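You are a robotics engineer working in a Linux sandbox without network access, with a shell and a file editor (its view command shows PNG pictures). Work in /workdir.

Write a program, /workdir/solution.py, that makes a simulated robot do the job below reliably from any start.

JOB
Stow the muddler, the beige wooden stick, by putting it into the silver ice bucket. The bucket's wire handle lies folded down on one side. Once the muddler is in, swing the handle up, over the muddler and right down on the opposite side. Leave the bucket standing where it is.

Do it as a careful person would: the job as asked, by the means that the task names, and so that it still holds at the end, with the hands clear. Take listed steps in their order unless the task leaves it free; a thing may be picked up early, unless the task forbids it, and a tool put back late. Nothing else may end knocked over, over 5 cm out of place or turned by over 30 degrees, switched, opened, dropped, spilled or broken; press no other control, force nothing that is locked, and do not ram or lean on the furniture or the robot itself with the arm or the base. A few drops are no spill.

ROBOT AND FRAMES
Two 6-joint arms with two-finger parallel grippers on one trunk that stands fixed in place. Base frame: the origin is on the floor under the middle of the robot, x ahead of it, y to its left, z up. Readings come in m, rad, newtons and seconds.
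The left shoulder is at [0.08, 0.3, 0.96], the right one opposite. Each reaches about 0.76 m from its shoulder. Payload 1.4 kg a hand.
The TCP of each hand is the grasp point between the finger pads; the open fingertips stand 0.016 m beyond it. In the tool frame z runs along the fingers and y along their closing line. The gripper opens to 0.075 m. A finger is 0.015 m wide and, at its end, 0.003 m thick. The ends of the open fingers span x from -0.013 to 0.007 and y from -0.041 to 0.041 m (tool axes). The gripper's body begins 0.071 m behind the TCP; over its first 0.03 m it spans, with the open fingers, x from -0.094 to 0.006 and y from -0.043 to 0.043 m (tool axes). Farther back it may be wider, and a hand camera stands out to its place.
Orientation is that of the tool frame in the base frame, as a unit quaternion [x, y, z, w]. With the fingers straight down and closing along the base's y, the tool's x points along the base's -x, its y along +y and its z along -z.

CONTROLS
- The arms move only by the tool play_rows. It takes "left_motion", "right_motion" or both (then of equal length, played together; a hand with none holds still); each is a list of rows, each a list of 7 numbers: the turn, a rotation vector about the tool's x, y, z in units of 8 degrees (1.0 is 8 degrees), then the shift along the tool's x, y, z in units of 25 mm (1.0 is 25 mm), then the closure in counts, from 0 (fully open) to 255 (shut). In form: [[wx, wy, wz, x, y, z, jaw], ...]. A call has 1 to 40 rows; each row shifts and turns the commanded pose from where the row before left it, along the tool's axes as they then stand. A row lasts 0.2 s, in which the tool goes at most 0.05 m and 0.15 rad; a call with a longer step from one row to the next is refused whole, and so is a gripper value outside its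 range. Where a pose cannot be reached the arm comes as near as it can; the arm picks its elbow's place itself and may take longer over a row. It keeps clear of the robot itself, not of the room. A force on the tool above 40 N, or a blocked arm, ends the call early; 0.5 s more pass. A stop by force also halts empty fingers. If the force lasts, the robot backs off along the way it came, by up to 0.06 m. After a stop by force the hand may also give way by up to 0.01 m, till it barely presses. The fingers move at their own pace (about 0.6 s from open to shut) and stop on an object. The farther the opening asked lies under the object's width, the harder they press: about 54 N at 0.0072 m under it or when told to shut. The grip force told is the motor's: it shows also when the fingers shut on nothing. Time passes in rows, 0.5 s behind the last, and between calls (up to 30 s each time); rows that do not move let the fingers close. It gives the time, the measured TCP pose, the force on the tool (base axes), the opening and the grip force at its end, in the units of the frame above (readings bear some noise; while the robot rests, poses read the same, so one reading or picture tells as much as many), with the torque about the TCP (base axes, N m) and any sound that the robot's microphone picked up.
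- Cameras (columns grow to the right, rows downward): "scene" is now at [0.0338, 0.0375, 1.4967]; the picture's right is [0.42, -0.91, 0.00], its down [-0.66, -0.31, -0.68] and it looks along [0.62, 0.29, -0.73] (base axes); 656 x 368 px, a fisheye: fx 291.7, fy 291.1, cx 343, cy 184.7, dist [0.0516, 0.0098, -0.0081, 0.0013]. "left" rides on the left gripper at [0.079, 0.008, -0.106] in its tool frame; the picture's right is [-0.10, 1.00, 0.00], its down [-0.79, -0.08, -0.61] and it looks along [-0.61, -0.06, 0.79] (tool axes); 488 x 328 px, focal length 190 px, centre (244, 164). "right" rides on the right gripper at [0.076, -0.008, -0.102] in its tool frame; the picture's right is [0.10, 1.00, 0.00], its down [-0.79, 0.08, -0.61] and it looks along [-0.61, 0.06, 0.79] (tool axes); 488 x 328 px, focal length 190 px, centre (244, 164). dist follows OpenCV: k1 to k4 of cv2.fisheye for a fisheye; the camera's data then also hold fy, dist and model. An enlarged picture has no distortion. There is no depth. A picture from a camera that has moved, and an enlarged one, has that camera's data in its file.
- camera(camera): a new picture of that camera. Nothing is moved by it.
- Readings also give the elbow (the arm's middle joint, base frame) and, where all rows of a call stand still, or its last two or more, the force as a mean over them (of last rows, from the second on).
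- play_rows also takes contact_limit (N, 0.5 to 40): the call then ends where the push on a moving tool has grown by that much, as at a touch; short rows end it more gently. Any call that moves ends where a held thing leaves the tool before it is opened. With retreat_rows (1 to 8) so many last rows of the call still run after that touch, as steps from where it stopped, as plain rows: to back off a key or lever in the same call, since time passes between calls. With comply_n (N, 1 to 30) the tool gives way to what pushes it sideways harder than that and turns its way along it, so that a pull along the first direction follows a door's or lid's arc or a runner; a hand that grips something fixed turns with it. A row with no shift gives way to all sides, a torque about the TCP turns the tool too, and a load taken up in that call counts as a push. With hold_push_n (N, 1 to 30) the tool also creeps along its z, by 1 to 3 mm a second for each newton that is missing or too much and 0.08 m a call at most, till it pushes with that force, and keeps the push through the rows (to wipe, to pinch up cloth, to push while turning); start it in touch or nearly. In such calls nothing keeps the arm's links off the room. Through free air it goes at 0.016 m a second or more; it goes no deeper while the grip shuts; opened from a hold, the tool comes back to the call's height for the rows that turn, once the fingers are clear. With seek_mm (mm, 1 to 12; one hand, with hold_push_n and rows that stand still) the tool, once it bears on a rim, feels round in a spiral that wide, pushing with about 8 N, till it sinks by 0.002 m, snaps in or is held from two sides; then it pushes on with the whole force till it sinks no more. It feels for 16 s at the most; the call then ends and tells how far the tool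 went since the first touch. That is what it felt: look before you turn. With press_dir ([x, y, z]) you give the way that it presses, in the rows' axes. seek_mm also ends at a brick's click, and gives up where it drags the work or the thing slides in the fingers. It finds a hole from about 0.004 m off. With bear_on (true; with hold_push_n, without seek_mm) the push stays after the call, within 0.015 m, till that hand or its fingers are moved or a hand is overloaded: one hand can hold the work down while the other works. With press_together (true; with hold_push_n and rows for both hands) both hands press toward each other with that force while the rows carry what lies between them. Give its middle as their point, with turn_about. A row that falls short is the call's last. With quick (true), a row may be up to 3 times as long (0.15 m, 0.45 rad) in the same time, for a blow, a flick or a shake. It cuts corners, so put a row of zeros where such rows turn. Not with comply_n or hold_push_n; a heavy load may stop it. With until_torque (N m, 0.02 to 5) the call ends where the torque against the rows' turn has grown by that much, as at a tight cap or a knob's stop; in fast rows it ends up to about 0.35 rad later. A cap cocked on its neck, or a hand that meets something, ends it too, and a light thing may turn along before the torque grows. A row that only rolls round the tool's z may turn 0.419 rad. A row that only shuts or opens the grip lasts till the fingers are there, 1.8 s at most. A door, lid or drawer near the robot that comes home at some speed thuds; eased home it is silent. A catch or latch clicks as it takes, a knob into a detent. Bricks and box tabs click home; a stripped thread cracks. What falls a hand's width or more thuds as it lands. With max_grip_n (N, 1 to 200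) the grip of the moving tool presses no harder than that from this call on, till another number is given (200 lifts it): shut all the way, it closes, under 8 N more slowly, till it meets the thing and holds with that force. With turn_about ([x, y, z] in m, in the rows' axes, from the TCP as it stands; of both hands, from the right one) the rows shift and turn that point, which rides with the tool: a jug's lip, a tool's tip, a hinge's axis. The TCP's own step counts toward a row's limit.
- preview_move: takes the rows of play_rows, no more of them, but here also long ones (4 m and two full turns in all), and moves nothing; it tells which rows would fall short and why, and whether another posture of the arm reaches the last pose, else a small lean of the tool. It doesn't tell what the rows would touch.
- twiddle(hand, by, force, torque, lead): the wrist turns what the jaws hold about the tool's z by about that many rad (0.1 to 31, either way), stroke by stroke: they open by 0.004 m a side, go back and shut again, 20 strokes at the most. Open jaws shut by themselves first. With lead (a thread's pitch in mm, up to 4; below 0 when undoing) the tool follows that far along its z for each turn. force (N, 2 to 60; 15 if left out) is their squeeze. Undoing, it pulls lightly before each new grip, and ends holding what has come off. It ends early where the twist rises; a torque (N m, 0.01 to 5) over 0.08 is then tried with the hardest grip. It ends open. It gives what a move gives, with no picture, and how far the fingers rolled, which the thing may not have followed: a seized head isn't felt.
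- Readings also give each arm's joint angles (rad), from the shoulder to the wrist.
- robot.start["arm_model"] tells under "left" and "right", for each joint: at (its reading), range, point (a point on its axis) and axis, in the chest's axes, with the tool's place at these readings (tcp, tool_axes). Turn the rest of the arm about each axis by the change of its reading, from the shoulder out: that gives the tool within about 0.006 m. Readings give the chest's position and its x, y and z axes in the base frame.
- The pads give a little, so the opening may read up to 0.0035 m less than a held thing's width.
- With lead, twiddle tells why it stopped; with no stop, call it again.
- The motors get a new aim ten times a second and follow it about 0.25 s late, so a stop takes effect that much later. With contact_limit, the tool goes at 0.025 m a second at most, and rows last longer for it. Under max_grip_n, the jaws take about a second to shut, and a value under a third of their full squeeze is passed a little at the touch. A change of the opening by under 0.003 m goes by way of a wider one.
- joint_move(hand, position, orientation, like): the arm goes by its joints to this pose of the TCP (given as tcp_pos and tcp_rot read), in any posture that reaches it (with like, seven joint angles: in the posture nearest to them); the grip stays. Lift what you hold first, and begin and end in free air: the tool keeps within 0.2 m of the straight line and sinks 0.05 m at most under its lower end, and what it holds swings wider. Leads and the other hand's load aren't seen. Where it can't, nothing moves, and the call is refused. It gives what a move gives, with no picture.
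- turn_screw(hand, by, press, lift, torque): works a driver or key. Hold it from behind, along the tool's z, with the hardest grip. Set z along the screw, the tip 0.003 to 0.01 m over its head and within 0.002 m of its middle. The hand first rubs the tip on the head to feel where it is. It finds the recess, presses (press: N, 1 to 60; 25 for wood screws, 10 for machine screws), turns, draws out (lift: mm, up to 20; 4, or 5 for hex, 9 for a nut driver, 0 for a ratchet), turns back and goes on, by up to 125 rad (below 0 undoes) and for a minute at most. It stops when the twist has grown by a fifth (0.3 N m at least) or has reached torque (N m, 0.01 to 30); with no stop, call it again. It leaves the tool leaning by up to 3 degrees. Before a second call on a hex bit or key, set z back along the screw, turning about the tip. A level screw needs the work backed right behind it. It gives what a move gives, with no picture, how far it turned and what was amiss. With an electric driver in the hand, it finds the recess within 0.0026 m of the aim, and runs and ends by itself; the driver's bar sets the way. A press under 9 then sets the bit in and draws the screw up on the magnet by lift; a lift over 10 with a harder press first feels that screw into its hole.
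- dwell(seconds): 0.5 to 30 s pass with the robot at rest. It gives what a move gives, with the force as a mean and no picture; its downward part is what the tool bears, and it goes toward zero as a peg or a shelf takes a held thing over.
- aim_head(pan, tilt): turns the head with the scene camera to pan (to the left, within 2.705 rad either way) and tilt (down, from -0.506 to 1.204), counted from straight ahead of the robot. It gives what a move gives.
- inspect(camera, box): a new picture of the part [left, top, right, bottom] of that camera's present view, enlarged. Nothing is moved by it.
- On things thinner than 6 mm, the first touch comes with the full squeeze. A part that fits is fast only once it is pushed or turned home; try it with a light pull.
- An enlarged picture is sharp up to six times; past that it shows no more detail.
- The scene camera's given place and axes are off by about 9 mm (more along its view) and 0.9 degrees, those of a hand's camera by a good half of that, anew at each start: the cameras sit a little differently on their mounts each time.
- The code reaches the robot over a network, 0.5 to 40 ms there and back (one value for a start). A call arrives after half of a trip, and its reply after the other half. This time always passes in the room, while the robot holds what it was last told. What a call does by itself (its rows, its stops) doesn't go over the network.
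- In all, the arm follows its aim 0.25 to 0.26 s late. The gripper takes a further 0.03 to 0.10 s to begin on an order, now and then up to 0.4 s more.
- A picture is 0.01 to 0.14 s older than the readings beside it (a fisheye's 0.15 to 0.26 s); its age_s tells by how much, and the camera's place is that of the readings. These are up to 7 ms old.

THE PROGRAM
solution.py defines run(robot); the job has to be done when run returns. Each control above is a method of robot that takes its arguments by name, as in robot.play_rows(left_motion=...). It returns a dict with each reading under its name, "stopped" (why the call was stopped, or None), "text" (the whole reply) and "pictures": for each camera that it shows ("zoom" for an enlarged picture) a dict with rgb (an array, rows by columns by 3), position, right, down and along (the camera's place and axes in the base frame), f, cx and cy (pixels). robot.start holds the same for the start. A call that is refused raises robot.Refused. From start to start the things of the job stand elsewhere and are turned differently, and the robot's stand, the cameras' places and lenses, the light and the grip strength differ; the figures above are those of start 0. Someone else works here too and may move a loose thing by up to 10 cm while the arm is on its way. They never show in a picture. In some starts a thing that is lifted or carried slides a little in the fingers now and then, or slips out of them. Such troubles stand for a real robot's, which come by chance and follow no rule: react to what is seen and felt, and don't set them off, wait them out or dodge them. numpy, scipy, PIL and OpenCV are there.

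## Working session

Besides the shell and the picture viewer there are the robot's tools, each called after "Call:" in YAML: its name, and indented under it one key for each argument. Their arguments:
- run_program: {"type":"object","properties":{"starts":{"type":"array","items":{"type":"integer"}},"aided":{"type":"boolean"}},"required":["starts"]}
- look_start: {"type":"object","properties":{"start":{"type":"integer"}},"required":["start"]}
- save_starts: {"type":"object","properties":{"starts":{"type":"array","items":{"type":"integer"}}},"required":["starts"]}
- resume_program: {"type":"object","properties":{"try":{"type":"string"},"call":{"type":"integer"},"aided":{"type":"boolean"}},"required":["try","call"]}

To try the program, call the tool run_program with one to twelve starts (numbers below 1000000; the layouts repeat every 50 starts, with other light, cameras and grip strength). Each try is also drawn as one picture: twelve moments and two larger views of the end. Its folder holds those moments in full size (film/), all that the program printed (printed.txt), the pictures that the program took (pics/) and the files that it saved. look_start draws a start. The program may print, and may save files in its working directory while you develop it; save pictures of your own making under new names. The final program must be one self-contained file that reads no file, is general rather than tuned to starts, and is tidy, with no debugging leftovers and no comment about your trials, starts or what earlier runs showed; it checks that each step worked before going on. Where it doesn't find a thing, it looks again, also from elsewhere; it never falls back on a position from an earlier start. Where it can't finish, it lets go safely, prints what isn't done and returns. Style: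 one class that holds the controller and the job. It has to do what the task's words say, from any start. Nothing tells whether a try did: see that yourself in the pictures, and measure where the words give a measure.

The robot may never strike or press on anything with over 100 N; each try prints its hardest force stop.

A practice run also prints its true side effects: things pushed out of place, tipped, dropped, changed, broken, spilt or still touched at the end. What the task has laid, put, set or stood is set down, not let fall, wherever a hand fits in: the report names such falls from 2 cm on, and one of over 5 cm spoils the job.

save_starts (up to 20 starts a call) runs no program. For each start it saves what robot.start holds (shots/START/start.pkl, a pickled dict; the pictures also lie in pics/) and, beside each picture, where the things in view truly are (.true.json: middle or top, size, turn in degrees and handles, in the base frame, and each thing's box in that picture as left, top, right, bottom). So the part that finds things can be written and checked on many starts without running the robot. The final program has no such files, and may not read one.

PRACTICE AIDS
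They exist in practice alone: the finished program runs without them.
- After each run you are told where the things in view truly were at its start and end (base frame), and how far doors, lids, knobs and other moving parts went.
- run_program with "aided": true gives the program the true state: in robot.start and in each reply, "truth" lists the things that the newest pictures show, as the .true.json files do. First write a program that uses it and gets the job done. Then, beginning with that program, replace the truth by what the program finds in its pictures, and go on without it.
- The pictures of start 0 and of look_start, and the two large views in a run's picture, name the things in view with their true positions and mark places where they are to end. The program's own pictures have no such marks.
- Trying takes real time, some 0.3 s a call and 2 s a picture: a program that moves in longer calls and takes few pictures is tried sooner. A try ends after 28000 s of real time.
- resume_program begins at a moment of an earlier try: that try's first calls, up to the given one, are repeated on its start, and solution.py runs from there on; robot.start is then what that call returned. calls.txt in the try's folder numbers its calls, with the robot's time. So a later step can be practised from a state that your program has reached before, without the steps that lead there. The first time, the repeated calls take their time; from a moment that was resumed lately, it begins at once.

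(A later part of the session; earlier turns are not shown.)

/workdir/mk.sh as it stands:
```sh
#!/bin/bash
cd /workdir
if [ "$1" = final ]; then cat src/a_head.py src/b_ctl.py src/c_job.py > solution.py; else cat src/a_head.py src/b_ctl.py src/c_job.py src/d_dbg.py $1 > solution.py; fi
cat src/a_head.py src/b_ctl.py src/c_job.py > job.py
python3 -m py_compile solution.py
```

Call:
run_program:
  starts: [203,207,211,214,219,222,226,230,233,237,242,247]

```text
start 203: the program ran to its end; ended at 286 s after 108 calls; force stops 0; side effects: none; picture: runs/050_start203/film.png
truly, at the start (base frame, m): muddler middle [0.612, -0.294, 0.834], turned 143.0 degrees; ice bucket middle [0.585, 0.082, 0.915], turned -31.0 degrees; ice bucket handle middle [0.551, 0.028, 0.987], turned to 93.0 degrees (shut 93.0, open -93.0); jigger middle [0.78, -0.285, 0.864], turned -90.0 degrees; garnish dish middle [0.795, 0.28, 0.835], turned -88.0 degrees; top tool unit drawer middle [0.73, -0.172, 0.692], slid to 0.0 (shut 0.0, open 0.475); bar spoon middle [0.755, -0.086, 0.824], turned -88.0 degrees; tumbler middle [0.795, -0.4, 0.866], turned -90.0 degrees; shot glass middle [0.785, 0.48, 0.85], turned -90.0 degrees
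truly, at the end (base frame, m): muddler middle [0.583, 0.092, 0.904], turned -4.0 degrees; ice bucket middle [0.589, 0.087, 0.915], turned -31.0 degrees; ice bucket handle middle [0.621, 0.142, 0.987], turned to -93.0 degrees (shut 93.0, open -93.0); shot glass middle [0.785, 0.48, 0.85], turned -90.0 degrees; cocktail cherry middle [0.779, 0.316, 0.833], turned -40.0 degrees; tumbler middle [0.795, -0.4, 0.866], turned -90.0 degrees; shot glass middle [0.785, 0.56, 0.85], turned -90.0 degrees; jigger middle [0.78, -0.285, 0.864], turned -90.0 degrees; cocktail cherry middle [0.811, 0.35, 0.833], turned -90.0 degrees; tumbler middle [0.807, -0.52, 0.866], turned -90.0 degrees; cocktail cherry middle [0.779, 0.248, 0.833], turned 60.0 degrees; garnish dish middle [0.795, 0.28, 0.835], turned -88.0 degrees; cocktail cherry middle [0.811, 0.282, 0.833], turned 10.0 degrees
truly, parts that move: ice bucket handle turns from 93 (shut) to -93 (open) degrees: 93 at the start, -93 to 93 on the way, -93 at the end; top tool unit drawer slides from 0 (shut) to 475 (open) mm: 0 at the start, 0 to 0 on the way, 0 at the end; second tool unit drawer slides from 0 (shut) to 475 (open) mm: 0 at the start, 0 to 0 on the way, 0 at the end
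Done: the muddler is in the bucket and the handle lies on the other side.

start 207: the program ran to its end; ended at 342 s after 110 calls; force stops 0; side effects: none; picture: runs/050_start207/film.png
truly, at the start (base frame, m): muddler middle [0.634, -0.367, 0.834], turned -145.0 degrees; ice bucket middle [0.579, -0.057, 0.915], turned -156.0 degrees; ice bucket handle middle [0.554, 0.002, 0.987], turned to 93.0 degrees (shut 93.0, open -93.0); garnish dish middle [0.795, 0.23, 0.835], turned -88.0 degrees; shot glass middle [0.785, 0.43, 0.85], turned -90.0 degrees; shot glass middle [0.785, 0.51, 0.85], turned -90.0 degrees
truly, at the end (base frame, m): muddler middle [0.575, -0.059, 0.904], turned -7.0 degrees; ice bucket middle [0.581, -0.06, 0.915], turned -157.0 degrees; ice bucket handle middle [0.607, -0.118, 0.987], turned to -93.0 degrees (shut 93.0, open -93.0); jigger middle [0.78, -0.335, 0.864], turned -90.0 degrees; shot glass middle [0.785, 0.43, 0.85], turned -90.0 degrees; tumbler middle [0.795, -0.45, 0.866], turned -90.0 degrees; shot glass middle [0.785, 0.51, 0.85], turned -90.0 degrees; tumbler middle [0.807, -0.57, 0.866], turned -90.0 degrees; bar spoon middle [0.755, -0.142, 0.824], turned -88.0 degrees; garnish dish middle [0.795, 0.23, 0.835], turned -88.0 degrees
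truly, parts that move: ice bucket handle turns from 93 (shut) to -93 (open) degrees: 93 at the start, -93 to 93 on the way, -93 at the end; top tool unit drawer slides from 0 (shut) to 475 (open) mm: 0 at the start, 0 to 0 on the way, 0 at the end; second tool unit drawer slides from 0 (shut) to 475 (open) mm: 0 at the start, 0 to 0 on the way, 0 at the end; aged tequila push bar slides from 0 (shut) to 8 (open) mm: -0 at the start, -0 to -0 on the way, -0 at the end; dry gin push bar slides from 0 (shut) to 8 (open) mm: -0 at the start, -0 to -0 on the way, -0 at the end
Done: the muddler is in the bucket and the handle lies on the other side.

start 211: the program ran to its end; ended at 271 s after 99 calls; force stops 0; side effects: none; picture: runs/050_start211/film.png
truly, at the start (base frame, m): muddler middle [0.689, -0.199, 0.834], turned 2.0 degrees; ice bucket middle [0.588, 0.141, 0.915], turned -96.0 degrees; ice bucket handle middle [0.525, 0.149, 0.987], turned to 93.0 degrees (shut 93.0, open -93.0); jigger middle [0.78, -0.285, 0.864], turned -90.0 degrees; garnish dish middle [0.795, 0.28, 0.835], turned -88.0 degrees; top tool unit drawer middle [0.73, -0.172, 0.692], slid to 0.0 (shut 0.0, open 0.475); tumbler middle [0.795, -0.4, 0.866], turned -90.0 degrees; shot glass middle [0.785, 0.48, 0.85], turned -90.0 degrees
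truly, at the end (base frame, m): muddler middle [0.593, 0.137, 0.902], turned 174.0 degrees; ice bucket middle [0.596, 0.139, 0.915], turned -96.0 degrees; ice bucket handle middle [0.659, 0.133, 0.987], turned to -93.0 degrees (shut 93.0, open -93.0); shot glass middle [0.785, 0.48, 0.85], turned -90.0 degrees; cocktail cherry middle [0.779, 0.316, 0.833], turned -40.0 degrees; tumbler middle [0.795, -0.4, 0.866], turned -90.0 degrees; shot glass middle [0.785, 0.56, 0.85], turned -90.0 degrees; cocktail cherry middle [0.811, 0.35, 0.833], turned -90.0 degrees; jigger middle [0.78, -0.285, 0.864], turned -90.0 degrees; tumbler middle [0.807, -0.52, 0.866], turned -90.0 degrees; garnish dish middle [0.795, 0.28, 0.835], turned -88.0 degrees; cocktail cherry middle [0.811, 0.282, 0.833], turned 10.0 degrees; tumbler middle [0.795, -0.64, 0.866], turned -90.0 degrees
truly, parts that move: ice bucket handle turns from 93 (shut) to -93 (open) degrees: 93 at the start, -93 to 93 on the way, -93 at the end; top tool unit drawer slides from 0 (shut) to 475 (open) mm: 0 at the start, 0 to 0 on the way, 0 at the end; second tool unit drawer slides from 0 (shut) to 475 (open) mm: 0 at the start, 0 to 0 on the way, 0 at the end; third tool unit drawer slides from 0 (shut) to 475 (open) mm: 0 at the start, 0 to 0 on the way, 0 at the end
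Done: the muddler is in the bucket and the handle lies on the other side.

start 214: the program ran to its end; ended at 386 s after 127 calls; force stops 0; side effects: none; picture: runs/050_start214/film.png
truly, at the start (base frame, m): muddler middle [0.676, -0.216, 0.834], turned 117.0 degrees; ice bucket middle [0.615, 0.03, 0.915], turned -165.0 degrees; ice bucket handle middle [0.599, 0.092, 0.987], turned to 93.0 degrees (shut 93.0, open -93.0); jigger middle [0.83, -0.335, 0.864], turned -90.0 degrees; top tool unit drawer middle [0.78, -0.222, 0.692], slid to 0.0 (shut 0.0, open 0.475); bar spoon middle [0.805, -0.135, 0.824], turned -88.0 degrees
truly, at the end (base frame, m): ice bucket middle [0.613, 0.027, 0.915], turned -167.0 degrees; ice bucket handle middle [0.629, -0.035, 0.987], turned to -93.0 degrees (shut 93.0, open -93.0); jigger middle [0.83, -0.335, 0.864], turned -90.0 degrees; tumbler middle [0.845, -0.45, 0.866], turned -90.0 degrees; shot glass middle [0.835, 0.43, 0.85], turned -90.0 degrees; shot glass middle [0.835, 0.51, 0.85], turned -90.0 degrees
truly, parts that move: ice bucket handle turns from 93 (shut) to -93 (open) degrees: 93 at the start, -93 to 93 on the way, -93 at the end; top tool unit drawer slides from 0 (shut) to 475 (open) mm: 0 at the start, 0 to 0 on the way, 0 at the end; second tool unit drawer slides from 0 (shut) to 475 (open) mm: 0 at the start, 0 to 0 on the way, 0 at the end
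Done: the muddler is in the bucket and the handle lies on the other side.

start 219: the program ran to its end; ended at 290 s after 99 calls; force stops 0; side effects: none; picture: runs/050_start219/film.png
truly, at the start (base frame, m): muddler middle [0.551, -0.026, 0.834], turned 124.0 degrees; ice bucket middle [0.579, 0.211, 0.915], turned -118.0 degrees; ice bucket handle middle [0.523, 0.242, 0.987], turned to 93.0 degrees (shut 93.0, open -93.0); jigger middle [0.78, -0.235, 0.864], turned -90.0 degrees; tumbler middle [0.795, -0.35, 0.866], turned -90.0 degrees; garnish dish middle [0.795, 0.33, 0.835], turned -88.0 degrees; top tool unit drawer middle [0.73, -0.122, 0.692], slid to 0.0 (shut 0.0, open 0.475); bar spoon middle [0.755, -0.019, 0.824], turned -88.0 degrees; tumbler middle [0.807, -0.47, 0.866], turned -90.0 degrees
truly, at the end (base frame, m): muddler middle [0.572, 0.206, 0.904], turned -22.0 degrees; ice bucket middle [0.581, 0.21, 0.915], turned -118.0 degrees; ice bucket handle middle [0.637, 0.181, 0.987], turned to -93.0 degrees (shut 93.0, open -93.0); shot glass middle [0.785, 0.53, 0.85], turned -90.0 degrees; tumbler middle [0.795, -0.35, 0.866], turned -90.0 degrees; tumbler middle [0.807, -0.47, 0.866], turned -90.0 degrees; garnish dish middle [0.795, 0.33, 0.835], turned -88.0 degrees; cocktail cherry middle [0.811, 0.4, 0.833], turned -90.0 degrees; cocktail cherry middle [0.811, 0.332, 0.833], turned 10.0 degrees; jigger middle [0.78, -0.235, 0.864], turned -90.0 degrees; shot glass middle [0.785, 0.61, 0.85], turned -90.0 degrees; tumbler middle [0.795, -0.59, 0.866], turned -90.0 degrees
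truly, parts that move: ice bucket handle turns from 93 (shut) to -93 (open) degrees: 93 at the start, -93 to 93 on the way, -93 at the end; top tool unit drawer slides from 0 (shut) to 475 (open) mm: 0 at the start, 0 to 0 on the way, 0 at the end; second tool unit drawer slides from 0 (shut) to 475 (open) mm: 0 at the start, 0 to 0 on the way, 0 at the end
Done: the muddler is in the bucket and the handle lies on the other side.

start 222: the program ran to its end; ended at 277 s after 99 calls; force stops 0; side effects: none; picture: runs/050_start222/film.png
truly, at the start (base frame, m): muddler middle [0.609, -0.303, 0.834], turned -150.0 degrees; ice bucket middle [0.606, -0.015, 0.915], turned -86.0 degrees; ice bucket handle middle [0.542, -0.019, 0.987], turned to 93.0 degrees (shut 93.0, open -93.0); jigger middle [0.78, -0.285, 0.864], turned -90.0 degrees; garnish dish middle [0.795, 0.28, 0.835], turned -88.0 degrees; top tool unit drawer middle [0.73, -0.172, 0.692], slid to 0.0 (shut 0.0, open 0.475); bar spoon middle [0.755, -0.093, 0.824], turned -88.0 degrees; tumbler middle [0.795, -0.4, 0.866], turned -90.0 degrees; shot glass middle [0.785, 0.48, 0.85], turned -90.0 degrees
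truly, at the end (base frame, m): muddler middle [0.612, -0.008, 0.904], turned -55.0 degrees; ice bucket middle [0.613, -0.014, 0.915], turned -86.0 degrees; ice bucket handle middle [0.676, -0.008, 0.987], turned to -93.0 degrees (shut 93.0, open -93.0); shot glass middle [0.785, 0.48, 0.85], turned -90.0 degrees; tumbler middle [0.795, -0.4, 0.866], turned -90.0 degrees; jigger middle [0.78, -0.285, 0.864], turned -90.0 degrees; shot glass middle [0.785, 0.56, 0.85], turned -90.0 degrees; tumbler middle [0.807, -0.52, 0.866], turned -90.0 degrees; garnish dish middle [0.795, 0.28, 0.835], turned -88.0 degrees; ice cube middle [0.615, -0.057, 0.836], turned -79.0 degrees; tumbler middle [0.795, -0.64, 0.866], turned -90.0 degrees; ice cube middle [0.578, -0.038, 0.836], turned -139.0 degrees
truly, parts that move: ice bucket handle turns from 93 (shut) to -93 (open) degrees: 93 at the start, -93 to 93 on the way, -93 at the end; top tool unit drawer slides from 0 (shut) to 475 (open) mm: 0 at the start, 0 to 0 on the way, 0 at the end; second tool unit drawer slides from 0 (shut) to 475 (open) mm: 0 at the start, 0 to 0 on the way, 0 at the end
Done: the muddler is in the bucket and the handle lies on the other side.

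start 226: the program ran to its end; ended at 311 s after 106 calls; force stops 0; side effects: none; picture: runs/050_start226/film.png
truly, at the start (base frame, m): muddler middle [0.679, -0.241, 0.834], turned -176.0 degrees; ice bucket middle [0.635, 0.019, 0.915], turned -147.0 degrees; ice bucket handle middle [0.601, 0.073, 0.987], turned to 93.0 degrees (shut 93.0, open -93.0); jigger middle [0.83, -0.335, 0.864], turned -90.0 degrees; top tool unit drawer middle [0.78, -0.222, 0.692], slid to 0.0 (shut 0.0, open 0.475)
truly, at the end (base frame, m): ice bucket middle [0.639, 0.013, 0.915], turned -147.0 degrees; ice bucket handle middle [0.675, -0.04, 0.987], turned to -93.0 degrees (shut 93.0, open -93.0); jigger middle [0.83, -0.335, 0.864], turned -90.0 degrees; tumbler middle [0.845, -0.45, 0.866], turned -90.0 degrees; shot glass middle [0.835, 0.43, 0.85], turned -90.0 degrees; shot glass middle [0.835, 0.51, 0.85], turned -90.0 degrees
truly, parts that move: ice bucket handle turns from 93 (shut) to -93 (open) degrees: 93 at the start, -93 to 93 on the way, -93 at the end; top tool unit drawer slides from 0 (shut) to 475 (open) mm: 0 at the start, 0 to 0 on the way, 0 at the end; second tool unit drawer slides from 0 (shut) to 475 (open) mm: 0 at the start, 0 to 0 on the way, 0 at the end; third tool unit drawer slides from 0 (shut) to 475 (open) mm: 0 at the start, 0 to 0 on the way, 0 at the end
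Done: the muddler is in the bucket and the handle lies on the other side.

start 230: the program ran to its end; ended at 770 s after 293 calls; force stops 0; side effects: ice bucket was pushed out of place; picture: runs/050_start230/film.png
truly, at the start (base frame, m): muddler middle [0.632, -0.047, 0.834], turned 171.0 degrees; ice bucket middle [0.622, 0.208, 0.915], turned -144.0 degrees; ice bucket handle middle [0.585, 0.26, 0.987], turned to 93.0 degrees (shut 93.0, open -93.0); jigger middle [0.83, -0.285, 0.864], turned -90.0 degrees; top tool unit drawer middle [0.78, -0.172, 0.692], slid to 0.0 (shut 0.0, open 0.475)
truly, at the end (base frame, m): ice bucket middle [0.685, 0.091, 0.915], turned 172.0 degrees; ice bucket handle middle [0.678, 0.028, 0.987], turned to -93.0 degrees (shut 93.0, open -93.0); shot glass middle [0.835, 0.48, 0.85], turned -90.0 degrees; cocktail cherry middle [0.829, 0.316, 0.833], turned -40.0 degrees; tumbler middle [0.845, -0.4, 0.866], turned -90.0 degrees; shot glass middle [0.835, 0.56, 0.85], turned -90.0 degrees; jigger middle [0.83, -0.285, 0.864], turned -90.0 degrees; cocktail cherry middle [0.829, 0.248, 0.833], turned 60.0 degrees; cocktail cherry middle [0.861, 0.35, 0.833], turned -90.0 degrees; garnish dish middle [0.845, 0.28, 0.835], turned -88.0 degrees; tumbler middle [0.857, -0.52, 0.866], turned -90.0 degrees
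truly, parts that move: ice bucket handle turns from 93 (shut) to -93 (open) degrees: 93 at the start, -93 to 93 on the way, -93 at the end; top tool unit drawer slides from 0 (shut) to 475 (open) mm: 0 at the start, 0 to 0 on the way, 0 at the end; second tool unit drawer slides from 0 (shut) to 475 (open) mm: 0 at the start, 0 to 0 on the way, 0 at the end
Not done: the handle is not swung over (the handle does not lie on the other side).

start 233: the program ran to its end; ended at 278 s after 100 calls; force stops 0; side effects: none; picture: runs/050_start233/film.png
truly, at the start (base frame, m): muddler middle [0.548, -0.145, 0.834], turned -97.0 degrees; ice bucket middle [0.574, 0.167, 0.915], turned -121.0 degrees; ice bucket handle middle [0.52, 0.201, 0.987], turned to 93.0 degrees (shut 93.0, open -93.0); jigger middle [0.78, -0.235, 0.864], turned -90.0 degrees; garnish dish middle [0.795, 0.33, 0.835], turned -88.0 degrees; tumbler middle [0.795, -0.35, 0.866], turned -90.0 degrees; top tool unit drawer middle [0.73, -0.122, 0.692], slid to 0.0 (shut 0.0, open 0.475); tumbler middle [0.807, -0.47, 0.866], turned -90.0 degrees
truly, at the end (base frame, m): muddler middle [0.571, 0.162, 0.904], turned -22.0 degrees; ice bucket middle [0.578, 0.164, 0.915], turned -120.0 degrees; ice bucket handle middle [0.634, 0.133, 0.987], turned to -93.0 degrees (shut 93.0, open -93.0); cocktail cherry middle [0.779, 0.366, 0.833], turned -40.0 degrees; shot glass middle [0.785, 0.53, 0.85], turned -90.0 degrees; garnish dish middle [0.795, 0.33, 0.835], turned -88.0 degrees; cocktail cherry middle [0.811, 0.4, 0.833], turned -90.0 degrees; tumbler middle [0.795, -0.35, 0.866], turned -90.0 degrees; tumbler middle [0.807, -0.47, 0.866], turned -90.0 degrees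; cocktail cherry middle [0.811, 0.332, 0.833], turned 10.0 degrees; shot glass middle [0.785, 0.61, 0.85], turned -90.0 degrees; tumbler middle [0.795, -0.59, 0.866], turned -90.0 degrees; jigger middle [0.78, -0.235, 0.864], turned -90.0 degrees
truly, parts that move: ice bucket handle turns from 93 (shut) to -93 (open) degrees: 93 at the start, -93 to 93 on the way, -93 at the end; top tool unit drawer slides from 0 (shut) to 475 (open) mm: 0 at the start, 0 to 0 on the way, 0 at the end; second tool unit drawer slides from 0 (shut) to 475 (open) mm: 0 at the start, 0 to 0 on the way, 0 at the end
Done: the muddler is in the bucket and the handle lies on the other side.

start 237: the program ran to its end; ended at 286 s after 99 calls; force stops 0; side effects: none; picture: runs/050_start237/film.png
truly, at the start (base frame, m): muddler middle [0.535, -0.288, 0.834], turned 104.0 degrees; ice bucket middle [0.574, 0.076, 0.915], turned -96.0 degrees; ice bucket handle middle [0.511, 0.083, 0.987], turned to 93.0 degrees (shut 93.0, open -93.0); garnish dish middle [0.795, 0.28, 0.835], turned -88.0 degrees; cocktail cherry middle [0.811, 0.282, 0.833], turned 10.0 degrees
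truly, at the end (base frame, m): muddler middle [0.571, 0.073, 0.904], turned -5.0 degrees; ice bucket middle [0.576, 0.076, 0.915], turned -96.0 degrees; ice bucket handle middle [0.64, 0.071, 0.987], turned to -93.0 degrees (shut 93.0, open -93.0); shot glass middle [0.785, 0.48, 0.85], turned -90.0 degrees; cocktail cherry middle [0.779, 0.316, 0.833], turned -40.0 degrees; shot glass middle [0.785, 0.56, 0.85], turned -90.0 degrees; tumbler middle [0.795, -0.4, 0.866], turned -90.0 degrees; cocktail cherry middle [0.779, 0.248, 0.833], turned 60.0 degrees; garnish dish middle [0.795, 0.28, 0.835], turned -88.0 degrees; jigger middle [0.78, -0.285, 0.864], turned -90.0 degrees; tumbler middle [0.807, -0.52, 0.866], turned -90.0 degrees; cocktail cherry middle [0.811, 0.282, 0.833], turned 10.0 degrees; tumbler middle [0.795, -0.64, 0.866], turned -90.0 degrees; cocktail cherry middle [0.811, 0.214, 0.833], turned 110.0 degrees
truly, parts that move: ice bucket handle turns from 93 (shut) to -93 (open) degrees: 93 at the start, -93 to 93 on the way, -93 at the end; top tool unit drawer slides from 0 (shut) to 475 (open) mm: 0 at the start, 0 to 0 on the way, 0 at the end; second tool unit drawer slides from 0 (shut) to 475 (open) mm: 0 at the start, 0 to 0 on the way, 0 at the end
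Done: the muddler is in the bucket and the handle lies on the other side.

start 242: the program ran to its end; ended at 293 s after 106 calls; force stops 0; side effects: none; picture: runs/050_start242/film.png
truly, at the start (base frame, m): muddler middle [0.538, -0.152, 0.834], turned 115.0 degrees; ice bucket middle [0.572, 0.144, 0.915], turned -66.0 degrees; ice bucket handle middle [0.513, 0.119, 0.987], turned to 93.0 degrees (shut 93.0, open -93.0); tumbler middle [0.807, -0.32, 0.866], turned -90.0 degrees; tumbler middle [0.795, -0.2, 0.866], turned -90.0 degrees; tumbler middle [0.795, -0.44, 0.866], turned -90.0 degrees; bar spoon middle [0.755, 0.106, 0.824], turned -88.0 degrees; garnish dish middle [0.795, 0.48, 0.835], turned -88.0 degrees; jigger middle [0.78, -0.085, 0.864], turned -90.0 degrees
truly, at the end (base frame, m): muddler middle [0.574, 0.153, 0.904], turned -44.0 degrees; ice bucket middle [0.575, 0.146, 0.915], turned -68.0 degrees; ice bucket handle middle [0.633, 0.171, 0.987], turned to -93.0 degrees (shut 93.0, open -93.0); soda button middle [0.615, -0.69, 0.861], slid to -0.0 (shut 0.0, open 0.004); cola button middle [0.615, -0.749, 0.861], slid to -0.0 (shut 0.0, open 0.004); garnish dish middle [0.795, 0.48, 0.835], turned -88.0 degrees; tumbler middle [0.795, -0.44, 0.866], turned -90.0 degrees; cocktail cherry middle [0.811, 0.414, 0.833], turned 110.0 degrees; tumbler middle [0.807, -0.32, 0.866], turned -90.0 degrees; coaster middle [0.81, -0.56, 0.823], turned -90.0 degrees; mixer main switch middle [0.61, -0.822, 0.866], turned to 90.0 degrees (shut 0.0, open 90.0)
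truly, parts that move: ice bucket handle turns from 93 (shut) to -93 (open) degrees: 93 at the start, -93 to 93 on the way, -93 at the end; mixer main switch turns from 0 (shut) to 90 (open) degrees: 90 at the start, 90 to 90 on the way, 90 at the end; soda button slides from 0 (shut) to 4 (open) mm: -0 at the start, -0 to -0 on the way, -0 at the end; cola button slides from 0 (shut) to 4 (open) mm: -0 at the start, -0 to -0 on the way, -0 at the end; top tool unit drawer slides from 0 (shut) to 475 (open) mm: 0 at the start, 0 to 0 on the way, 0 at the end; second tool unit drawer slides from 0 (shut) to 475 (open) mm: 0 at the start, 0 to 0 on the way, 0 at the end
Done: the muddler is in the bucket and the handle lies on the other side.

start 247: the program ran to its end; ended at 294 s after 102 calls; force stops 0; side effects: none; picture: runs/050_start247/film.png
truly, at the start (base frame, m): muddler middle [0.63, -0.181, 0.834], turned 127.0 degrees; ice bucket middle [0.606, 0.148, 0.915], turned -98.0 degrees; ice bucket handle middle [0.543, 0.158, 0.987], turned to 93.0 degrees (shut 93.0, open -93.0); jigger middle [0.78, -0.285, 0.864], turned -90.0 degrees; garnish dish middle [0.795, 0.28, 0.835], turned -88.0 degrees; top tool unit drawer middle [0.73, -0.172, 0.692], slid to 0.0 (shut 0.0, open 0.475); tumbler middle [0.795, -0.4, 0.866], turned -90.0 degrees; shot glass middle [0.785, 0.48, 0.85], turned -90.0 degrees
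truly, at the end (base frame, m): ice bucket middle [0.613, 0.147, 0.915], turned -99.0 degrees; ice bucket handle middle [0.677, 0.139, 0.987], turned to -93.0 degrees (shut 93.0, open -93.0); shot glass middle [0.785, 0.48, 0.85], turned -90.0 degrees; tumbler middle [0.795, -0.4, 0.866], turned -90.0 degrees; cocktail cherry middle [0.779, 0.316, 0.833], turned -40.0 degrees; jigger middle [0.78, -0.285, 0.864], turned -90.0 degrees; shot glass middle [0.785, 0.56, 0.85], turned -90.0 degrees; tumbler middle [0.807, -0.52, 0.866], turned -90.0 degrees; cocktail cherry middle [0.811, 0.35, 0.833], turned -90.0 degrees; garnish dish middle [0.795, 0.28, 0.835], turned -88.0 degrees; cocktail cherry middle [0.811, 0.282, 0.833], turned 10.0 degrees; tumbler middle [0.795, -0.64, 0.866], turned -90.0 degrees
truly, parts that move: ice bucket handle turns from 93 (shut) to -93 (open) degrees: 93 at the start, -93 to 93 on the way, -93 at the end; top tool unit drawer slides from 0 (shut) to 475 (open) mm: 0 at the start, 0 to 0 on the way, 0 at the end; second tool unit drawer slides from 0 (shut) to 475 (open) mm: 0 at the start, 0 to 0 on the way, 0 at the end; third tool unit drawer slides from 0 (shut) to 475 (open) mm: 0 at the start, 0 to 0 on the way, 0 at the end
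Done: the muddler is in the bucket and the handle lies on the other side.
```

View /workdir/runs/050_start230/film.png

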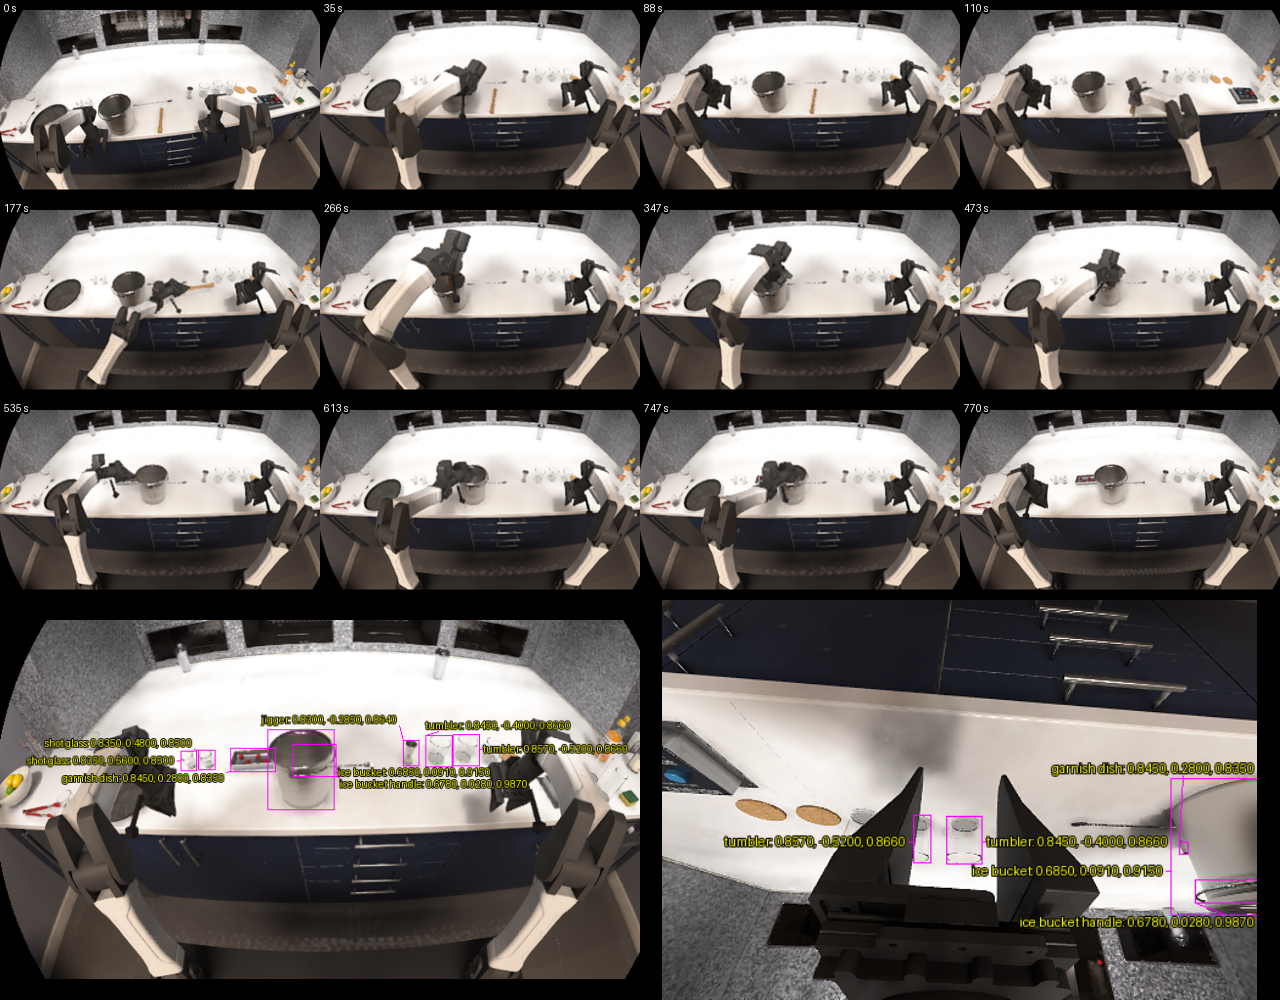

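```bash
cd /workdir; cp solution.py final_v6.py; rm -rf src_v6; cp -r src src_v6; ls runs/050_start230; head -c 600 runs/050_start230/calls.txt; echo; sed -n '78,293p' runs/050_start230/calls.txt | cut -c1-70 | paste - - - | column -t -s$'\t' | cut -c1-200 | head -80; cat src/d_dbg.py
```

```text
calls.txt
film
film.png
pics
printed.txt
solution.py
1 2.8 s play_rows
2 2.8 s camera
3 2.9 s inspect
4 5.9 s play_rows
5 5.9 s camera
6 6.0 s inspect
7 7.1 s aim_head
8 7.1 s camera
9 7.5 s inspect
10 11.6 s play_rows
11 11.6 s camera
12 22.1 s play_rows
13 24.8 s play_rows
14 24.9 s camera
15 34.8 s play_rows
16 40.5 s play_rows
17 40.5 s camera
18 50.9 s play_rows
19 59.6 s play_rows
20 60.5 s play_rows
21 60.5 s camera
22 69.3 s play_rows
23 74.2 s play_rows
24 74.2 s camera
25 79.5 s play_rows
26 79.6 s camera
27 87.7 s play_rows
28 88.7 s aim_head
29 88.7 s camera
30 88.8 s inspect
31 90.8 s play_rows
32 96.4 s play_rows
33 96.4 s camera
3


# ---- debugging wrapper
import time, traceback, pickle, functools
np.set_printoptions(precision=4, suppress=True, linewidth=220)
_log = open("log.txt", "w")
_depth = [0]
def L(*a):
    print("  " * _depth[0], *a, file=_log, flush=True)
def fmt(v):
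    if isinstance(v, (tuple, list)): return "(" + ", ".join(fmt(x) for x in v) + ")"
    if isinstance(v, dict): return "{..}"
    if isinstance(v, (float, np.floating)): return "%.4f" % v
    if isinstance(v, np.ndarray) and v.size > 20: return "arr%s" % (v.shape,)
    return str(v)
class Spy:
    def __init__(s, robot):
        s.r, s.start, s.Refused, s.n, s.truth, s.pics = robot, robot.start, robot.Refused, 0, {}, 0
        s.note(robot.start)
    def note(s, r):
        for t in r.get("truth", []) or []: s.truth[t["name"]] = t
    def __getattr__(s, name):
        def call(**k):
            r = getattr(s.r, name)(**k); s.n += 1; s.note(r)
            if r.get("stopped") or "out of reach" in r["text"] or "sound" in r["text"].lower(): L("!!", s.n, name, r.get("stopped"), [l for l in r["text"].split("\n") if "reach" in l or "sound" in l.lower()])
            return r
        return call
def true_stick(job):
    t = job.robot.truth.get("muddler")
    return t and (t["centre"], t["yaw"], t["tilt"])
def wrap(name, extra=None, head=False):
    f = getattr(MuddlerJob, name)
    def g(self, *a, **k):
        if head: L(">", name, fmt(a), "call", self.robot.n, "t", self.reading["t"]); _depth[0] += 1
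        t0 = time.process_time()
        try: r = f(self, *a, **k)
        except Exception as e:
            if name in ("stow", "fold_over", "prepare", "draw_back"): L("EXC", name, repr(e), traceback.extract_tb(e.__traceback__)[-1].lineno)
            raise
        finally:
            if head: _depth[0] -= 1
        L("<" if head else "-", name, "#%d" % self.robot.n, fmt(r) if r is not None or not head else "", extra(self, *a, **k) if extra else "", "%.1fs" % (time.process_time() - t0))
        return r
    setattr(MuddlerJob, name, g)
def binfo(s, *a):
    t, h = s.robot.truth.get("ice bucket"), s.robot.truth.get("ice bucket handle")
    return "B %s true %s side %s bias %s" % (s.bucket[:2], t and (t["centre"], (t["yaw"] + 90) % 360 - 180, t["tilt"], h and h["now"]), s.side is not None and round(np.degrees(s.side)), (np.degrees(s.bias[a[0]]).round(1),) if a else "")
_fs, _fb = fit_stick, fit_bucket
shares = []
records, JOB = [], []
def rec(kind, a, r):
    p = dict(a[0]); rgb = p.pop("rgb")
    if not (records and records[-1]["n"] == JOB[0].robot.n): png = cv2.imencode(".png", np.ascontiguousarray(rgb))[1]
    else: png = records[-1]["png"]
    if "gripper" in p: p["gripper"] = np.packbits(p["gripper"])
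    j = JOB[0]
    records.append(dict(kind=kind, n=j.robot.n, pic=p, png=png, args=a[1:], out=r, truth=dict(j.robot.truth), state=j.state.copy(), lens=dict(j.lens_shift), reading={k: v for k, v in j.reading.items() if k not in ("pictures", "truth", "arm_model")}))
def fit_stick(*a):
    r = _fs(*a); shares.append(round(r[1], 2)); rec("stick", a, r); return r
def fit_bucket(*a):
    r = _fb(*a); shares.append(round(float(r[2]), 2)); rec("bucket", a, r); return r
def sh():
    r = list(shares); shares.clear(); return r
for n in ("pick", "hand_over", "put_in", "swing", "stow", "fold_over", "prepare", "get_bearings", "draw_back", "survey", "look_inside"): wrap(n, head=True)
wrap("handle_at"); wrap("let_go", lambda s, h: (s.reading["stopped"], s.pose(h)[0]))
wrap("calibrate_lens", lambda s, h: s.lens_shift[h])
wrap("find_bucket", lambda s, *a: (binfo(s), sh())); wrap("sight_bucket", lambda s, h: (binfo(s, h), sh()))
for n in ("find_muddler", "sight_lying", "sight_stick"): wrap(n, lambda s, *a: ("true", true_stick(s), sh()))
wrap("check_hold", lambda s, h: fmt(s.held.get(h)))
for n in ("plan_pick", "plan_handover", "plan_entry", "best_slant"): wrap(n)
wrap("grip", lambda s, h, *a: (h, a, s.reading[h + "_finger_gap"], s.reading[h + "_gripper_force"], "F", s.reading[h + "_force"]))
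_sc = MuddlerJob.swing_course
def sc(s, *a):
    r = _sc(s, *a)
    if r[1] is not None and r[0] < sc.best: sc.best = r[0]; L("course %.1f" % r[0], r[1][0], np.degrees(r[1][1]).round(), r[1][2], np.degrees(r[1][3][-1]).round(), np.degrees(r[1][4]).round().astype(int), np.degrees(r[1][5]).round().astype(int))
    return r
sc.best = np.inf
MuddlerJob.swing_course = sc
_follow = MuddlerJob.follow
def follow(s, hand, path, *a, **k):
    before = inverse(hand, *s.read_pose(hand))
    trim = s.trim[hand].copy()
    _follow(s, hand, path, *a, **k)
    MOVES.append(dict(hand=hand, speed=a[0] if a else 1, before=before, aim=s.aim[hand].copy(), lead=s.lead[hand].copy(), trim=trim, read=inverse(hand, *s.read_pose(hand)), n=s.robot.n))
    want = forward(hand, s.aim[hand] + s.bias[hand])[0]
    if IN and s.robot.start.get("truth"):
        s.robot.camera(camera=hand); t, h = s.robot.truth["ice bucket"], s.robot.truth["ice bucket handle"]; L("  TRUE", t["centre"], t["yaw"], t["tilt"], h["now"])
    L(". follow", hand, "#%d" % s.robot.n, want.round(3), "err", ((s.pose(hand)[0] - want) * 1000).round(1), "F", s.reading[hand + "_force"], "gap", s.reading[hand + "_finger_gap"])
MuddlerJob.follow = follow
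IN, MOVES = [], []
_swing = MuddlerJob.swing
def swing(s, *a):
    IN.append(1); sc.best = np.inf
    try: return _swing(s, *a)
    finally: IN.clear()
MuddlerJob.swing = swing
def run(robot):
    job = MuddlerJob(Spy(robot))
    JOB.append(job)
    try: job.run()
    except Exception: L(traceback.format_exc()); print(traceback.format_exc().split(chr(10))[-2])
    pickle.dump(MOVES, open("moves.pkl", "wb"))
    pickle.dump(records, open("rec.pkl", "wb"))
    L("END t", job.reading["t"], "calls", job.robot.n)bash: column: command not found
```

```bash
cd /workdir; ./mk.sh; awk 'NR>=88{printf "%s:%s:%s  ", $1,$2,substr($4,1,4)} END{print ""}' runs/050_start230/calls.txt; cat brief.py
```

```text
88:280.8:play  89:280.8:came  90:281.0:came  91:284.7:play  92:284.7:came  93:285.0:came  94:290.9:play  95:295.4:play  96:303.9:play  97:304.9:play  98:306.0:play  99:318.1:play  100:318.8:play  101:318.8:came  102:319.1:came  103:323.4:play  104:323.4:came  105:323.7:came  106:329.0:play  107:329.0:came  108:333.7:play  109:334.8:play  110:335.9:play  111:338.1:play  112:339.2:play  113:346.9:play  114:346.9:came  115:347.1:came  116:355.7:play  117:356.4:play  118:357.5:play  119:358.6:aim_  120:358.6:came  121:358.9:insp  122:360.8:play  123:362.0:play  124:366.3:play  125:366.3:came  126:370.7:play  127:370.7:came  128:373.0:play  129:373.0:came  130:375.1:play  131:383.6:play  132:385.3:play  133:387.8:play  134:396.3:play  135:401.6:play  136:403.0:play  137:407.7:play  138:410.4:play  139:416.5:play  140:417.2:join  141:418.4:play  142:419.1:join  143:420.3:play  144:421.4:play  145:422.4:aim_  146:422.5:came  147:422.8:insp  148:424.5:play  149:425.9:play  150:431.0:play  151:431.0:came  152:434.9:play  153:434.9:came  154:436.6:play  155:436.6:came  156:438.5:play  157:447.3:play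  158:451.8:play  159:454.3:play  160:463.0:play  161:468.7:play  162:469.8:play  163:473.4:play  164:480.0:play  165:481.1:play  166:482.1:aim_  167:482.2:came  168:482.4:insp  169:483.6:play  170:484.8:play  171:485.9:play  172:487.1:play  173:488.1:aim_  174:488.1:came  175:488.4:insp  176:490.3:play  177:491.6:play  178:496.8:play  179:496.8:came  180:502.1:play  181:503.2:play  182:504.4:play  183:505.6:play  184:506.6:aim_  185:506.6:came  186:506.8:insp  187:508.6:play  188:509.5:play  189:514.0:play  190:514.1:came  191:518.0:play  192:518.0:came  193:520.1:play  194:520.1:came  195:522.7:play  196:531.2:play  197:534.9:play  198:537.3:play  199:545.8:play  200:553.1:play  201:554.7:play  202:558.4:play  203:566.1:play  204:567.2:play  205:568.2:aim_  206:568.3:came  207:568.6:insp  208:569.8:play  209:571.0:play  210:572.1:play  211:573.3:play  212:574.3:aim_  213:574.3:came  214:574.6:insp  215:576.2:play  216:577.6:play  217:582.7:play  218:582.7:came  219:586.6:play  220:586.6:came  221:588.5:play  222:588.5:came  223:590.6:play  224:599.1:play  225:601.6:play  226:604.0:play  227:612.5:play  228:619.6:play  229:621.2:play  230:624.9:play  231:632.6:play  232:633.8:play  233:634.8:aim_  234:634.8:came  235:635.1:insp  236:636.4:play  237:637.5:play  238:638.7:play  239:639.8:play  240:640.9:aim_  241:640.9:came  242:641.2:insp  243:643.1:play  244:644.2:play  245:649.4:play  246:649.4:came  247:652.2:play  248:652.2:came  249:654.1:play  250:654.1:came  251:656.5:play  252:665.0:play  253:667.8:play  254:669.9:play  255:678.5:play  256:685.6:play  257:687.1:play  258:691.1:play  259:698.5:play  260:699.6:play  261:700.7:aim_  262:700.7:came  263:701.0:insp  264:702.3:play  265:703.4:play  266:704.6:play  267:705.8:play  268:706.8:aim_  269:706.8:came  270:707.2:insp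  271:709.1:play  272:710.5:play  273:715.6:play  274:715.6:came  275:718.9:play  276:718.9:came  277:720.7:play  278:720.7:came  279:723.1:play  280:731.7:play  281:736.2:play  282:738.3:play  283:747.0:play  284:752.7:play  285:753.8:play  286:757.6:play  287:764.9:play  288:766.1:play  289:767.1:aim_  290:767.1:came  291:767.4:insp  292:768.6:play  293:769.8:play  
import sys,glob,re
for d in sorted(glob.glob('runs/%s_start*'%sys.argv[1]),key=lambda x:int(x.split('start')[1])):
    T=open(d+'/log.txt').read().split('\n'); print('==',d[5:],[l for l in T if 'END' in l])
    for l in T:
        if re.search('EXC|!!|Error|sight_\w+ #\d+ None',l): print('  ',l.strip()[:170])
    c=[l for l in T if 'course' in l]
    if c and len(sys.argv)>2:
        print('  ',c[-1].strip()[:40],re.findall(r'side (-?\d+)',[l for l in T if 'side' in l][-1]))
        tr=[re.sub(r', 0.91\d\]','',l.split('TRUE')[1]).replace('[','').replace('0.','').replace('.0','').replace(',','') for l in T if 'TRUE' in l]; print('  ','|'.join(t for i,t in enumerate(tr) if i==0 or i>2))
```

Call:
run_program:
  starts: [230]
  aided: true

```text
start 230: the program ran to its end; ended at 463 s after 242 calls; force stops 0; side effects: ice tipped; muddler on the floor; ice broken; ice broken; ice broken; ice bucket was pushed out of place; picture: runs/051_start230/film.png
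truly, at the start (base frame, m): muddler middle [0.632, -0.047, 0.834], turned 171.0 degrees; ice bucket middle [0.622, 0.208, 0.915], turned -144.0 degrees; ice bucket handle middle [0.585, 0.26, 0.987], turned to 93.0 degrees (shut 93.0, open -93.0); jigger middle [0.83, -0.285, 0.864], turned -90.0 degrees; top tool unit drawer middle [0.78, -0.172, 0.692], slid to 0.0 (shut 0.0, open 0.475)
truly, at the end (base frame, m): muddler middle [0.391, 0.459, 0.011], turned 165.0 degrees; ice bucket middle [0.07, 0.431, 0.095], turned 91.0 degrees; ice bucket handle middle [0.006, 0.428, 0.167], turned to -93.0 degrees (shut 93.0, open -93.0); shot glass middle [0.835, 0.48, 0.85], turned -90.0 degrees; cocktail cherry middle [0.829, 0.316, 0.833], turned -40.0 degrees; tumbler middle [0.845, -0.4, 0.866], turned -90.0 degrees; shot glass middle [0.835, 0.56, 0.85], turned -90.0 degrees; jigger middle [0.83, -0.285, 0.864], turned -90.0 degrees; tumbler middle [0.857, -0.52, 0.866], turned -90.0 degrees
truly, parts that move: ice bucket handle turns from 93 (shut) to -93 (open) degrees: 93 at the start, -93 to 93 on the way, -93 at the end; top tool unit drawer slides from 0 (shut) to 475 (open) mm: 0 at the start, 0 to 0 on the way, 0 at the end; second tool unit drawer slides from 0 (shut) to 475 (open) mm: 0 at the start, 0 to 0 on the way, 0 at the end
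Not done: the handle is not swung over (the ice bucket is not to be seen).
```

```bash
cd /workdir; awk '/> fold_over/{f=1} f' runs/051_start230/log.txt | cut -c1-230 | head -120
```

```text
 > fold_over () call 112 t 319.9
   > draw_back () call 112 t 319.9
     . follow left #113 [0.44 0.43 1.  ] err [0.7 0.7 0.2] F [5.1, 0.8, 2.3] gap 0.075
     . follow right #114 [ 0.44 -0.43  1.  ] err [-0.6 -2.3  7.3] F [-0.7, 1.0, 0.0] gap 0.0478
   < draw_back #114   0.1s
   - find_bucket #117 arr(180,) ('B [0.617  0.2103] true ([0.622, 0.208, 0.915], 126.0, 0, 93.0) side 84 bias ', [0.62]) 0.5s
   - handle_at #117 True  0.6s
   > swing () call 117 t 330.6
     course 7.3 left 0.0 -1 -68.0 [  40   40   30   20   10    0  -10  -30  -50  -60  -70  -80  -90 -100 -110 -120] [-48 -48 -48 -48 -48 -48 -48 -48 -48 -48 -48 -48 -48 -48 -48 -48]
     course 4.6 left 15.0 -1 -68.0 [  30   30   20   10    0  -10    0  -10  -30  -50  -70  -90 -100 -110 -120 -130] [-24 -24 -24 -24 -24 -24 -36 -36 -36 -36 -36 -36 -36 -36 -36 -36]
     course 4.2 left 30.0 -1 -68.0 [ 40  40  30  20  10   0   0   0 -10 -20 -30 -40 -50 -50 -50 -50] [-12 -12 -12 -12 -12 -12 -12 -24 -24 -24 -24 -24 -24 -24 -24 -24]
       TRUE [0.622, 0.208, 0.915] -144.0 0 93.0
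     . follow right #119 [ 0.44 -0.43  1.  ] err [-0.6 -2.3  7.3] F [-0.5, 0.5, -0.3] gap 0.0478
     - grip #120 None ('left', (0.06,), 0.06, 0.1, 'F', [0.6, 0.4, -0.3]) 0.0s
       TRUE [0.622, 0.208, 0.915] -144.0 0 93.0
     . follow left #122 [0.557 0.326 1.045] err [-0.4 -0.4  0.5] F [-7.5, -2.6, -2.9] gap 0.06
     - sight_bucket #123 arr(180,) ('B [0.6164 0.2101] true ([0.622, 0.208, 0.915], 126.0, 0, 93.0) side 84 bias (array([ 1.2,  0.4, -0.4,  2.2, -1.6, -1.6]),)', [0.86]) 0.1s
       TRUE [0.622, 0.208, 0.915] -144.0 0 93.0
     . follow left #125 [0.563 0.316 0.995] err [ 0.2 -1.1  0.3] F [6.3, 3.5, 0.4] gap 0.06
     - sight_bucket #126 arr(180,) ('B [0.6233 0.1983] true ([0.622, 0.208, 0.915], 126.0, 0, 93.0) side 84 bias (array([ 1.4,  0.2, -0.4,  2.6, -1.6, -1.9]),)', [0.73, 0.84]) 0.3s
       TRUE [0.622, 0.208, 0.915] -144.0 0 93.0
     . follow left #128 [0.579 0.293 0.995] err [ 0.  -0.8  2.4] F [-5.1, -1.2, -0.4] gap 0.06
     - sight_bucket #129 arr(180,) ('B [0.6197 0.2078] true ([0.622, 0.208, 0.915], 126.0, 0, 93.0) side 84 bias (array([ 1.2,  0.3, -0.5,  2.3, -1.5, -1.8]),)', [0.68, 0.75]) 0.3s
       TRUE [0.622, 0.208, 0.915] -144.0 0 93.0
     . follow left #131 [0.584 0.291 0.995] err [-1.7 -1.4  0.8] F [-7.2, -2.5, -1.6] gap 0.06
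       TRUE [0.624, 0.199, 0.915] -142.0 0 60.3
     . follow left #134 [0.572 0.276 1.049] err [ 0.5  3.8 -5.1] F [2.7, 2.0, 0.5] gap 0.0136
     - grip #135 None ('left', (0, 2), 0.0136, 4.4, 'F', [3.1, 1.4, 1.7]) 0.0s
       TRUE [0.601, 0.096, 0.941] 150.0 49 81.7
     . follow left #138 [0.557 0.135 1.022] err [ 6.2  0.2 26.1] F [-5.8, 3.2, 1.8] gap 0.0136
     - grip #139 None ('left', (0.012,), 0.0131, 8.3, 'F', [-1.3, 1.7, 4.2]) 0.0s
       TRUE [0.582, 0.097, 0.941] 148.0 50 80.9
     . follow left #141 [0.544 0.137 1.07 ] err [ -0.8   0.9 -18.3] F [7.6, -2.5, -2.1] gap 0.0131
   < swing #141   1.7s
   > draw_back () call 141 t 378.1
     !! 142 play_rows stopped in row 5 (left hand): the held thing left the tool; the commanded pose is now the measured one []
     EXC draw_back RuntimeError('a move of the left arm failed: stopped in row 5 (left hand): the held thing left the tool; the commanded pose is now the measured one') 642
   EXC fold_over RuntimeError('a move of the left arm failed: stopped in row 5 (left hand): the held thing left the tool; the commanded pose is now the measured one') 642
 > draw_back () call 142 t 381.7
   . follow left #143 [0.44 0.43 1.  ] err [ 0.4 -0.9 -1.3] F [9.1, 1.8, 3.8] gap 0.0115
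   . follow right #145 [ 0.44 -0.43  1.  ] err [ 1.1  0.7 -1.7] F [2.0, -1.1, 3.6] gap 0.0478
 < draw_back #146   2.5s
 > fold_over () call 146 t 391.1
   > draw_back () call 146 t 391.1
     . follow left #147 [0.44 0.43 1.  ] err [ 0.   0.4 -1.5] F [1.6, -0.4, 0.4] gap 0.0115
     . follow right #148 [ 0.44 -0.43  1.  ] err [-1.   0.6 -1.3] F [-4.6, 0.7, -1.7] gap 0.0478
   < draw_back #148   0.1s
   EXC fold_over RuntimeError('the ice bucket is not to be seen') 802
 > draw_back () call 160 t 400.2
   . follow left #161 [0.44 0.43 1.  ] err [-0.2  0.6 -1.5] F [1.8, 0.5, 0.9] gap 0.0115
   . follow right #162 [ 0.44 -0.43  1.  ] err [-0.6 -0.  -0.3] F [-3.7, 0.8, -2.4] gap 0.0478
 < draw_back #162   0.1s
 > fold_over () call 162 t 403.0
   > draw_back () call 162 t 403.0
     . follow left #163 [0.44 0.43 1.  ] err [-0.2  0.6 -1.5] F [1.5, 0.4, 1.0] gap 0.0115
     . follow right #164 [ 0.44 -0.43  1.  ] err [-0.5 -0.  -0.2] F [-3.7, 0.5, -2.4] gap 0.0478
   < draw_back #164   0.1s
   EXC fold_over RuntimeError('the ice bucket is not to be seen') 802
 > draw_back () call 176 t 412.3
   . follow left #177 [0.44 0.43 1.  ] err [-0.3  0.7 -1.5] F [2.0, -0.2, 0.9] gap 0.0115
   . follow right #178 [ 0.44 -0.43  1.  ] err [-0.4 -0.   0.2] F [-2.7, 0.2, -2.1] gap 0.0478
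 < draw_back #178   0.1s
 > fold_over () call 178 t 415.2
   > draw_back () call 178 t 415.2
     . follow left #179 [0.44 0.43 1.  ] err [-0.4  0.6 -1.5] F [1.7, -0.9, 1.0] gap 0.0115
     . follow right #180 [ 0.44 -0.43  1.  ] err [-0.4 -0.1  0.2] F [-3.0, 0.6, -2.1] gap 0.0478
   < draw_back #180   0.1s
   EXC fold_over RuntimeError('the ice bucket is not to be seen') 802
 > draw_back () call 192 t 424.3
   . follow left #193 [0.44 0.43 1.  ] err [-0.6  0.6 -1.8] F [0.8, -0.6, -0.7] gap 0.0115
   . follow right #194 [ 0.44 -0.43  1.  ] err [-0.2 -0.1  0.5] F [-1.8, 1.0, -0.9] gap 0.0478
 < draw_back #194   0.1s
 > fold_over () call 194 t 427.1
   > draw_back () call 194 t 427.1
     . follow left #195 [0.44 0.43 1.  ] err [-0.6  0.6 -1.8] F [1.1, 0.1, -0.2] gap 0.0115
     . follow right #196 [ 0.44 -0.43  1.  ] err [-0.1 -0.1  0.5] F [-2.1, 0.9, -1.4] gap 0.0478
   < draw_back #196   0.1s
   EXC fold_over RuntimeError('the ice bucket is not to be seen') 802
 > draw_back () call 208 t 436.6
   . follow left #209 [0.44 0.43 1.  ] err [-0.7  0.7 -1.7] F [1.2, -0.9, 0.5] gap 0.0115
   . follow right #210 [ 0.44 -0.43  1.  ] err [-0.  -0.4  0.4] F [-1.5, 1.1, -0.2] gap 0.0478
 < draw_back #210   0.1s
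 > fold_over () call 210 t 439.4
   > draw_back () call 210 t 439.4
     . follow left #211 [0.44 0.43 1.  ] err [-0.7  0.7 -1.7] F [0.4, 0.2, 0.6] gap 0.0115
     . follow right #212 [ 0.44 -0.43  1.  ] err [ 0.1 -0.4  0.4] F [-1.6, 0.6, -1.4] gap 0.0478
   < draw_back #212   0.1s
   EXC fold_over RuntimeError('the ice bucket is not to be seen') 802
 > draw_back () call 224 t 448.7
   . follow left #225 [0.44 0.43 1.  ] err [-0.7  0.7 -1.7] F [0.4, -0.1, -0.4] gap 0.0115
   . follow right #226 [ 0.44 -0.43  1.  ] err [ 0.2 -0.4  0.5] F [-1.1, 0.3, -0.7] gap 0.0478
 < draw_back #226   0.1s
 > fold_over () call 226 t 451.5
   > draw_back () call 226 t 451.5
     . follow left #227 [0.44 0.43 1.  ] err [-0.8  0.7 -1.7] F [0.6, -0.6, -1.0] gap 0.0115
     . follow right #228 [ 0.44 -0.43  1.  ] err [ 0.2 -0.5  0.5] F [-1.9, 0.7, -1.0] gap 0.0478
   < draw_back #228   0.1s
   EXC fold_over RuntimeError('the ice bucket is not to be seen') 802
 > draw_back () call 240 t 460.6
   . follow left #241 [0.44 0.43 1.  ] err [-0.8  0.7 -1.6] F [0.8, -0.1, -1.2] gap 0.0115
   . follow right #242 [ 0.44 -0.43  1.  ] err [ 0.3 -0.5  0.6] F [-1.3, 1.2, -0.4] gap 0.0478
 < draw_back #242   0.1s
 END t 463.4 calls 242
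```

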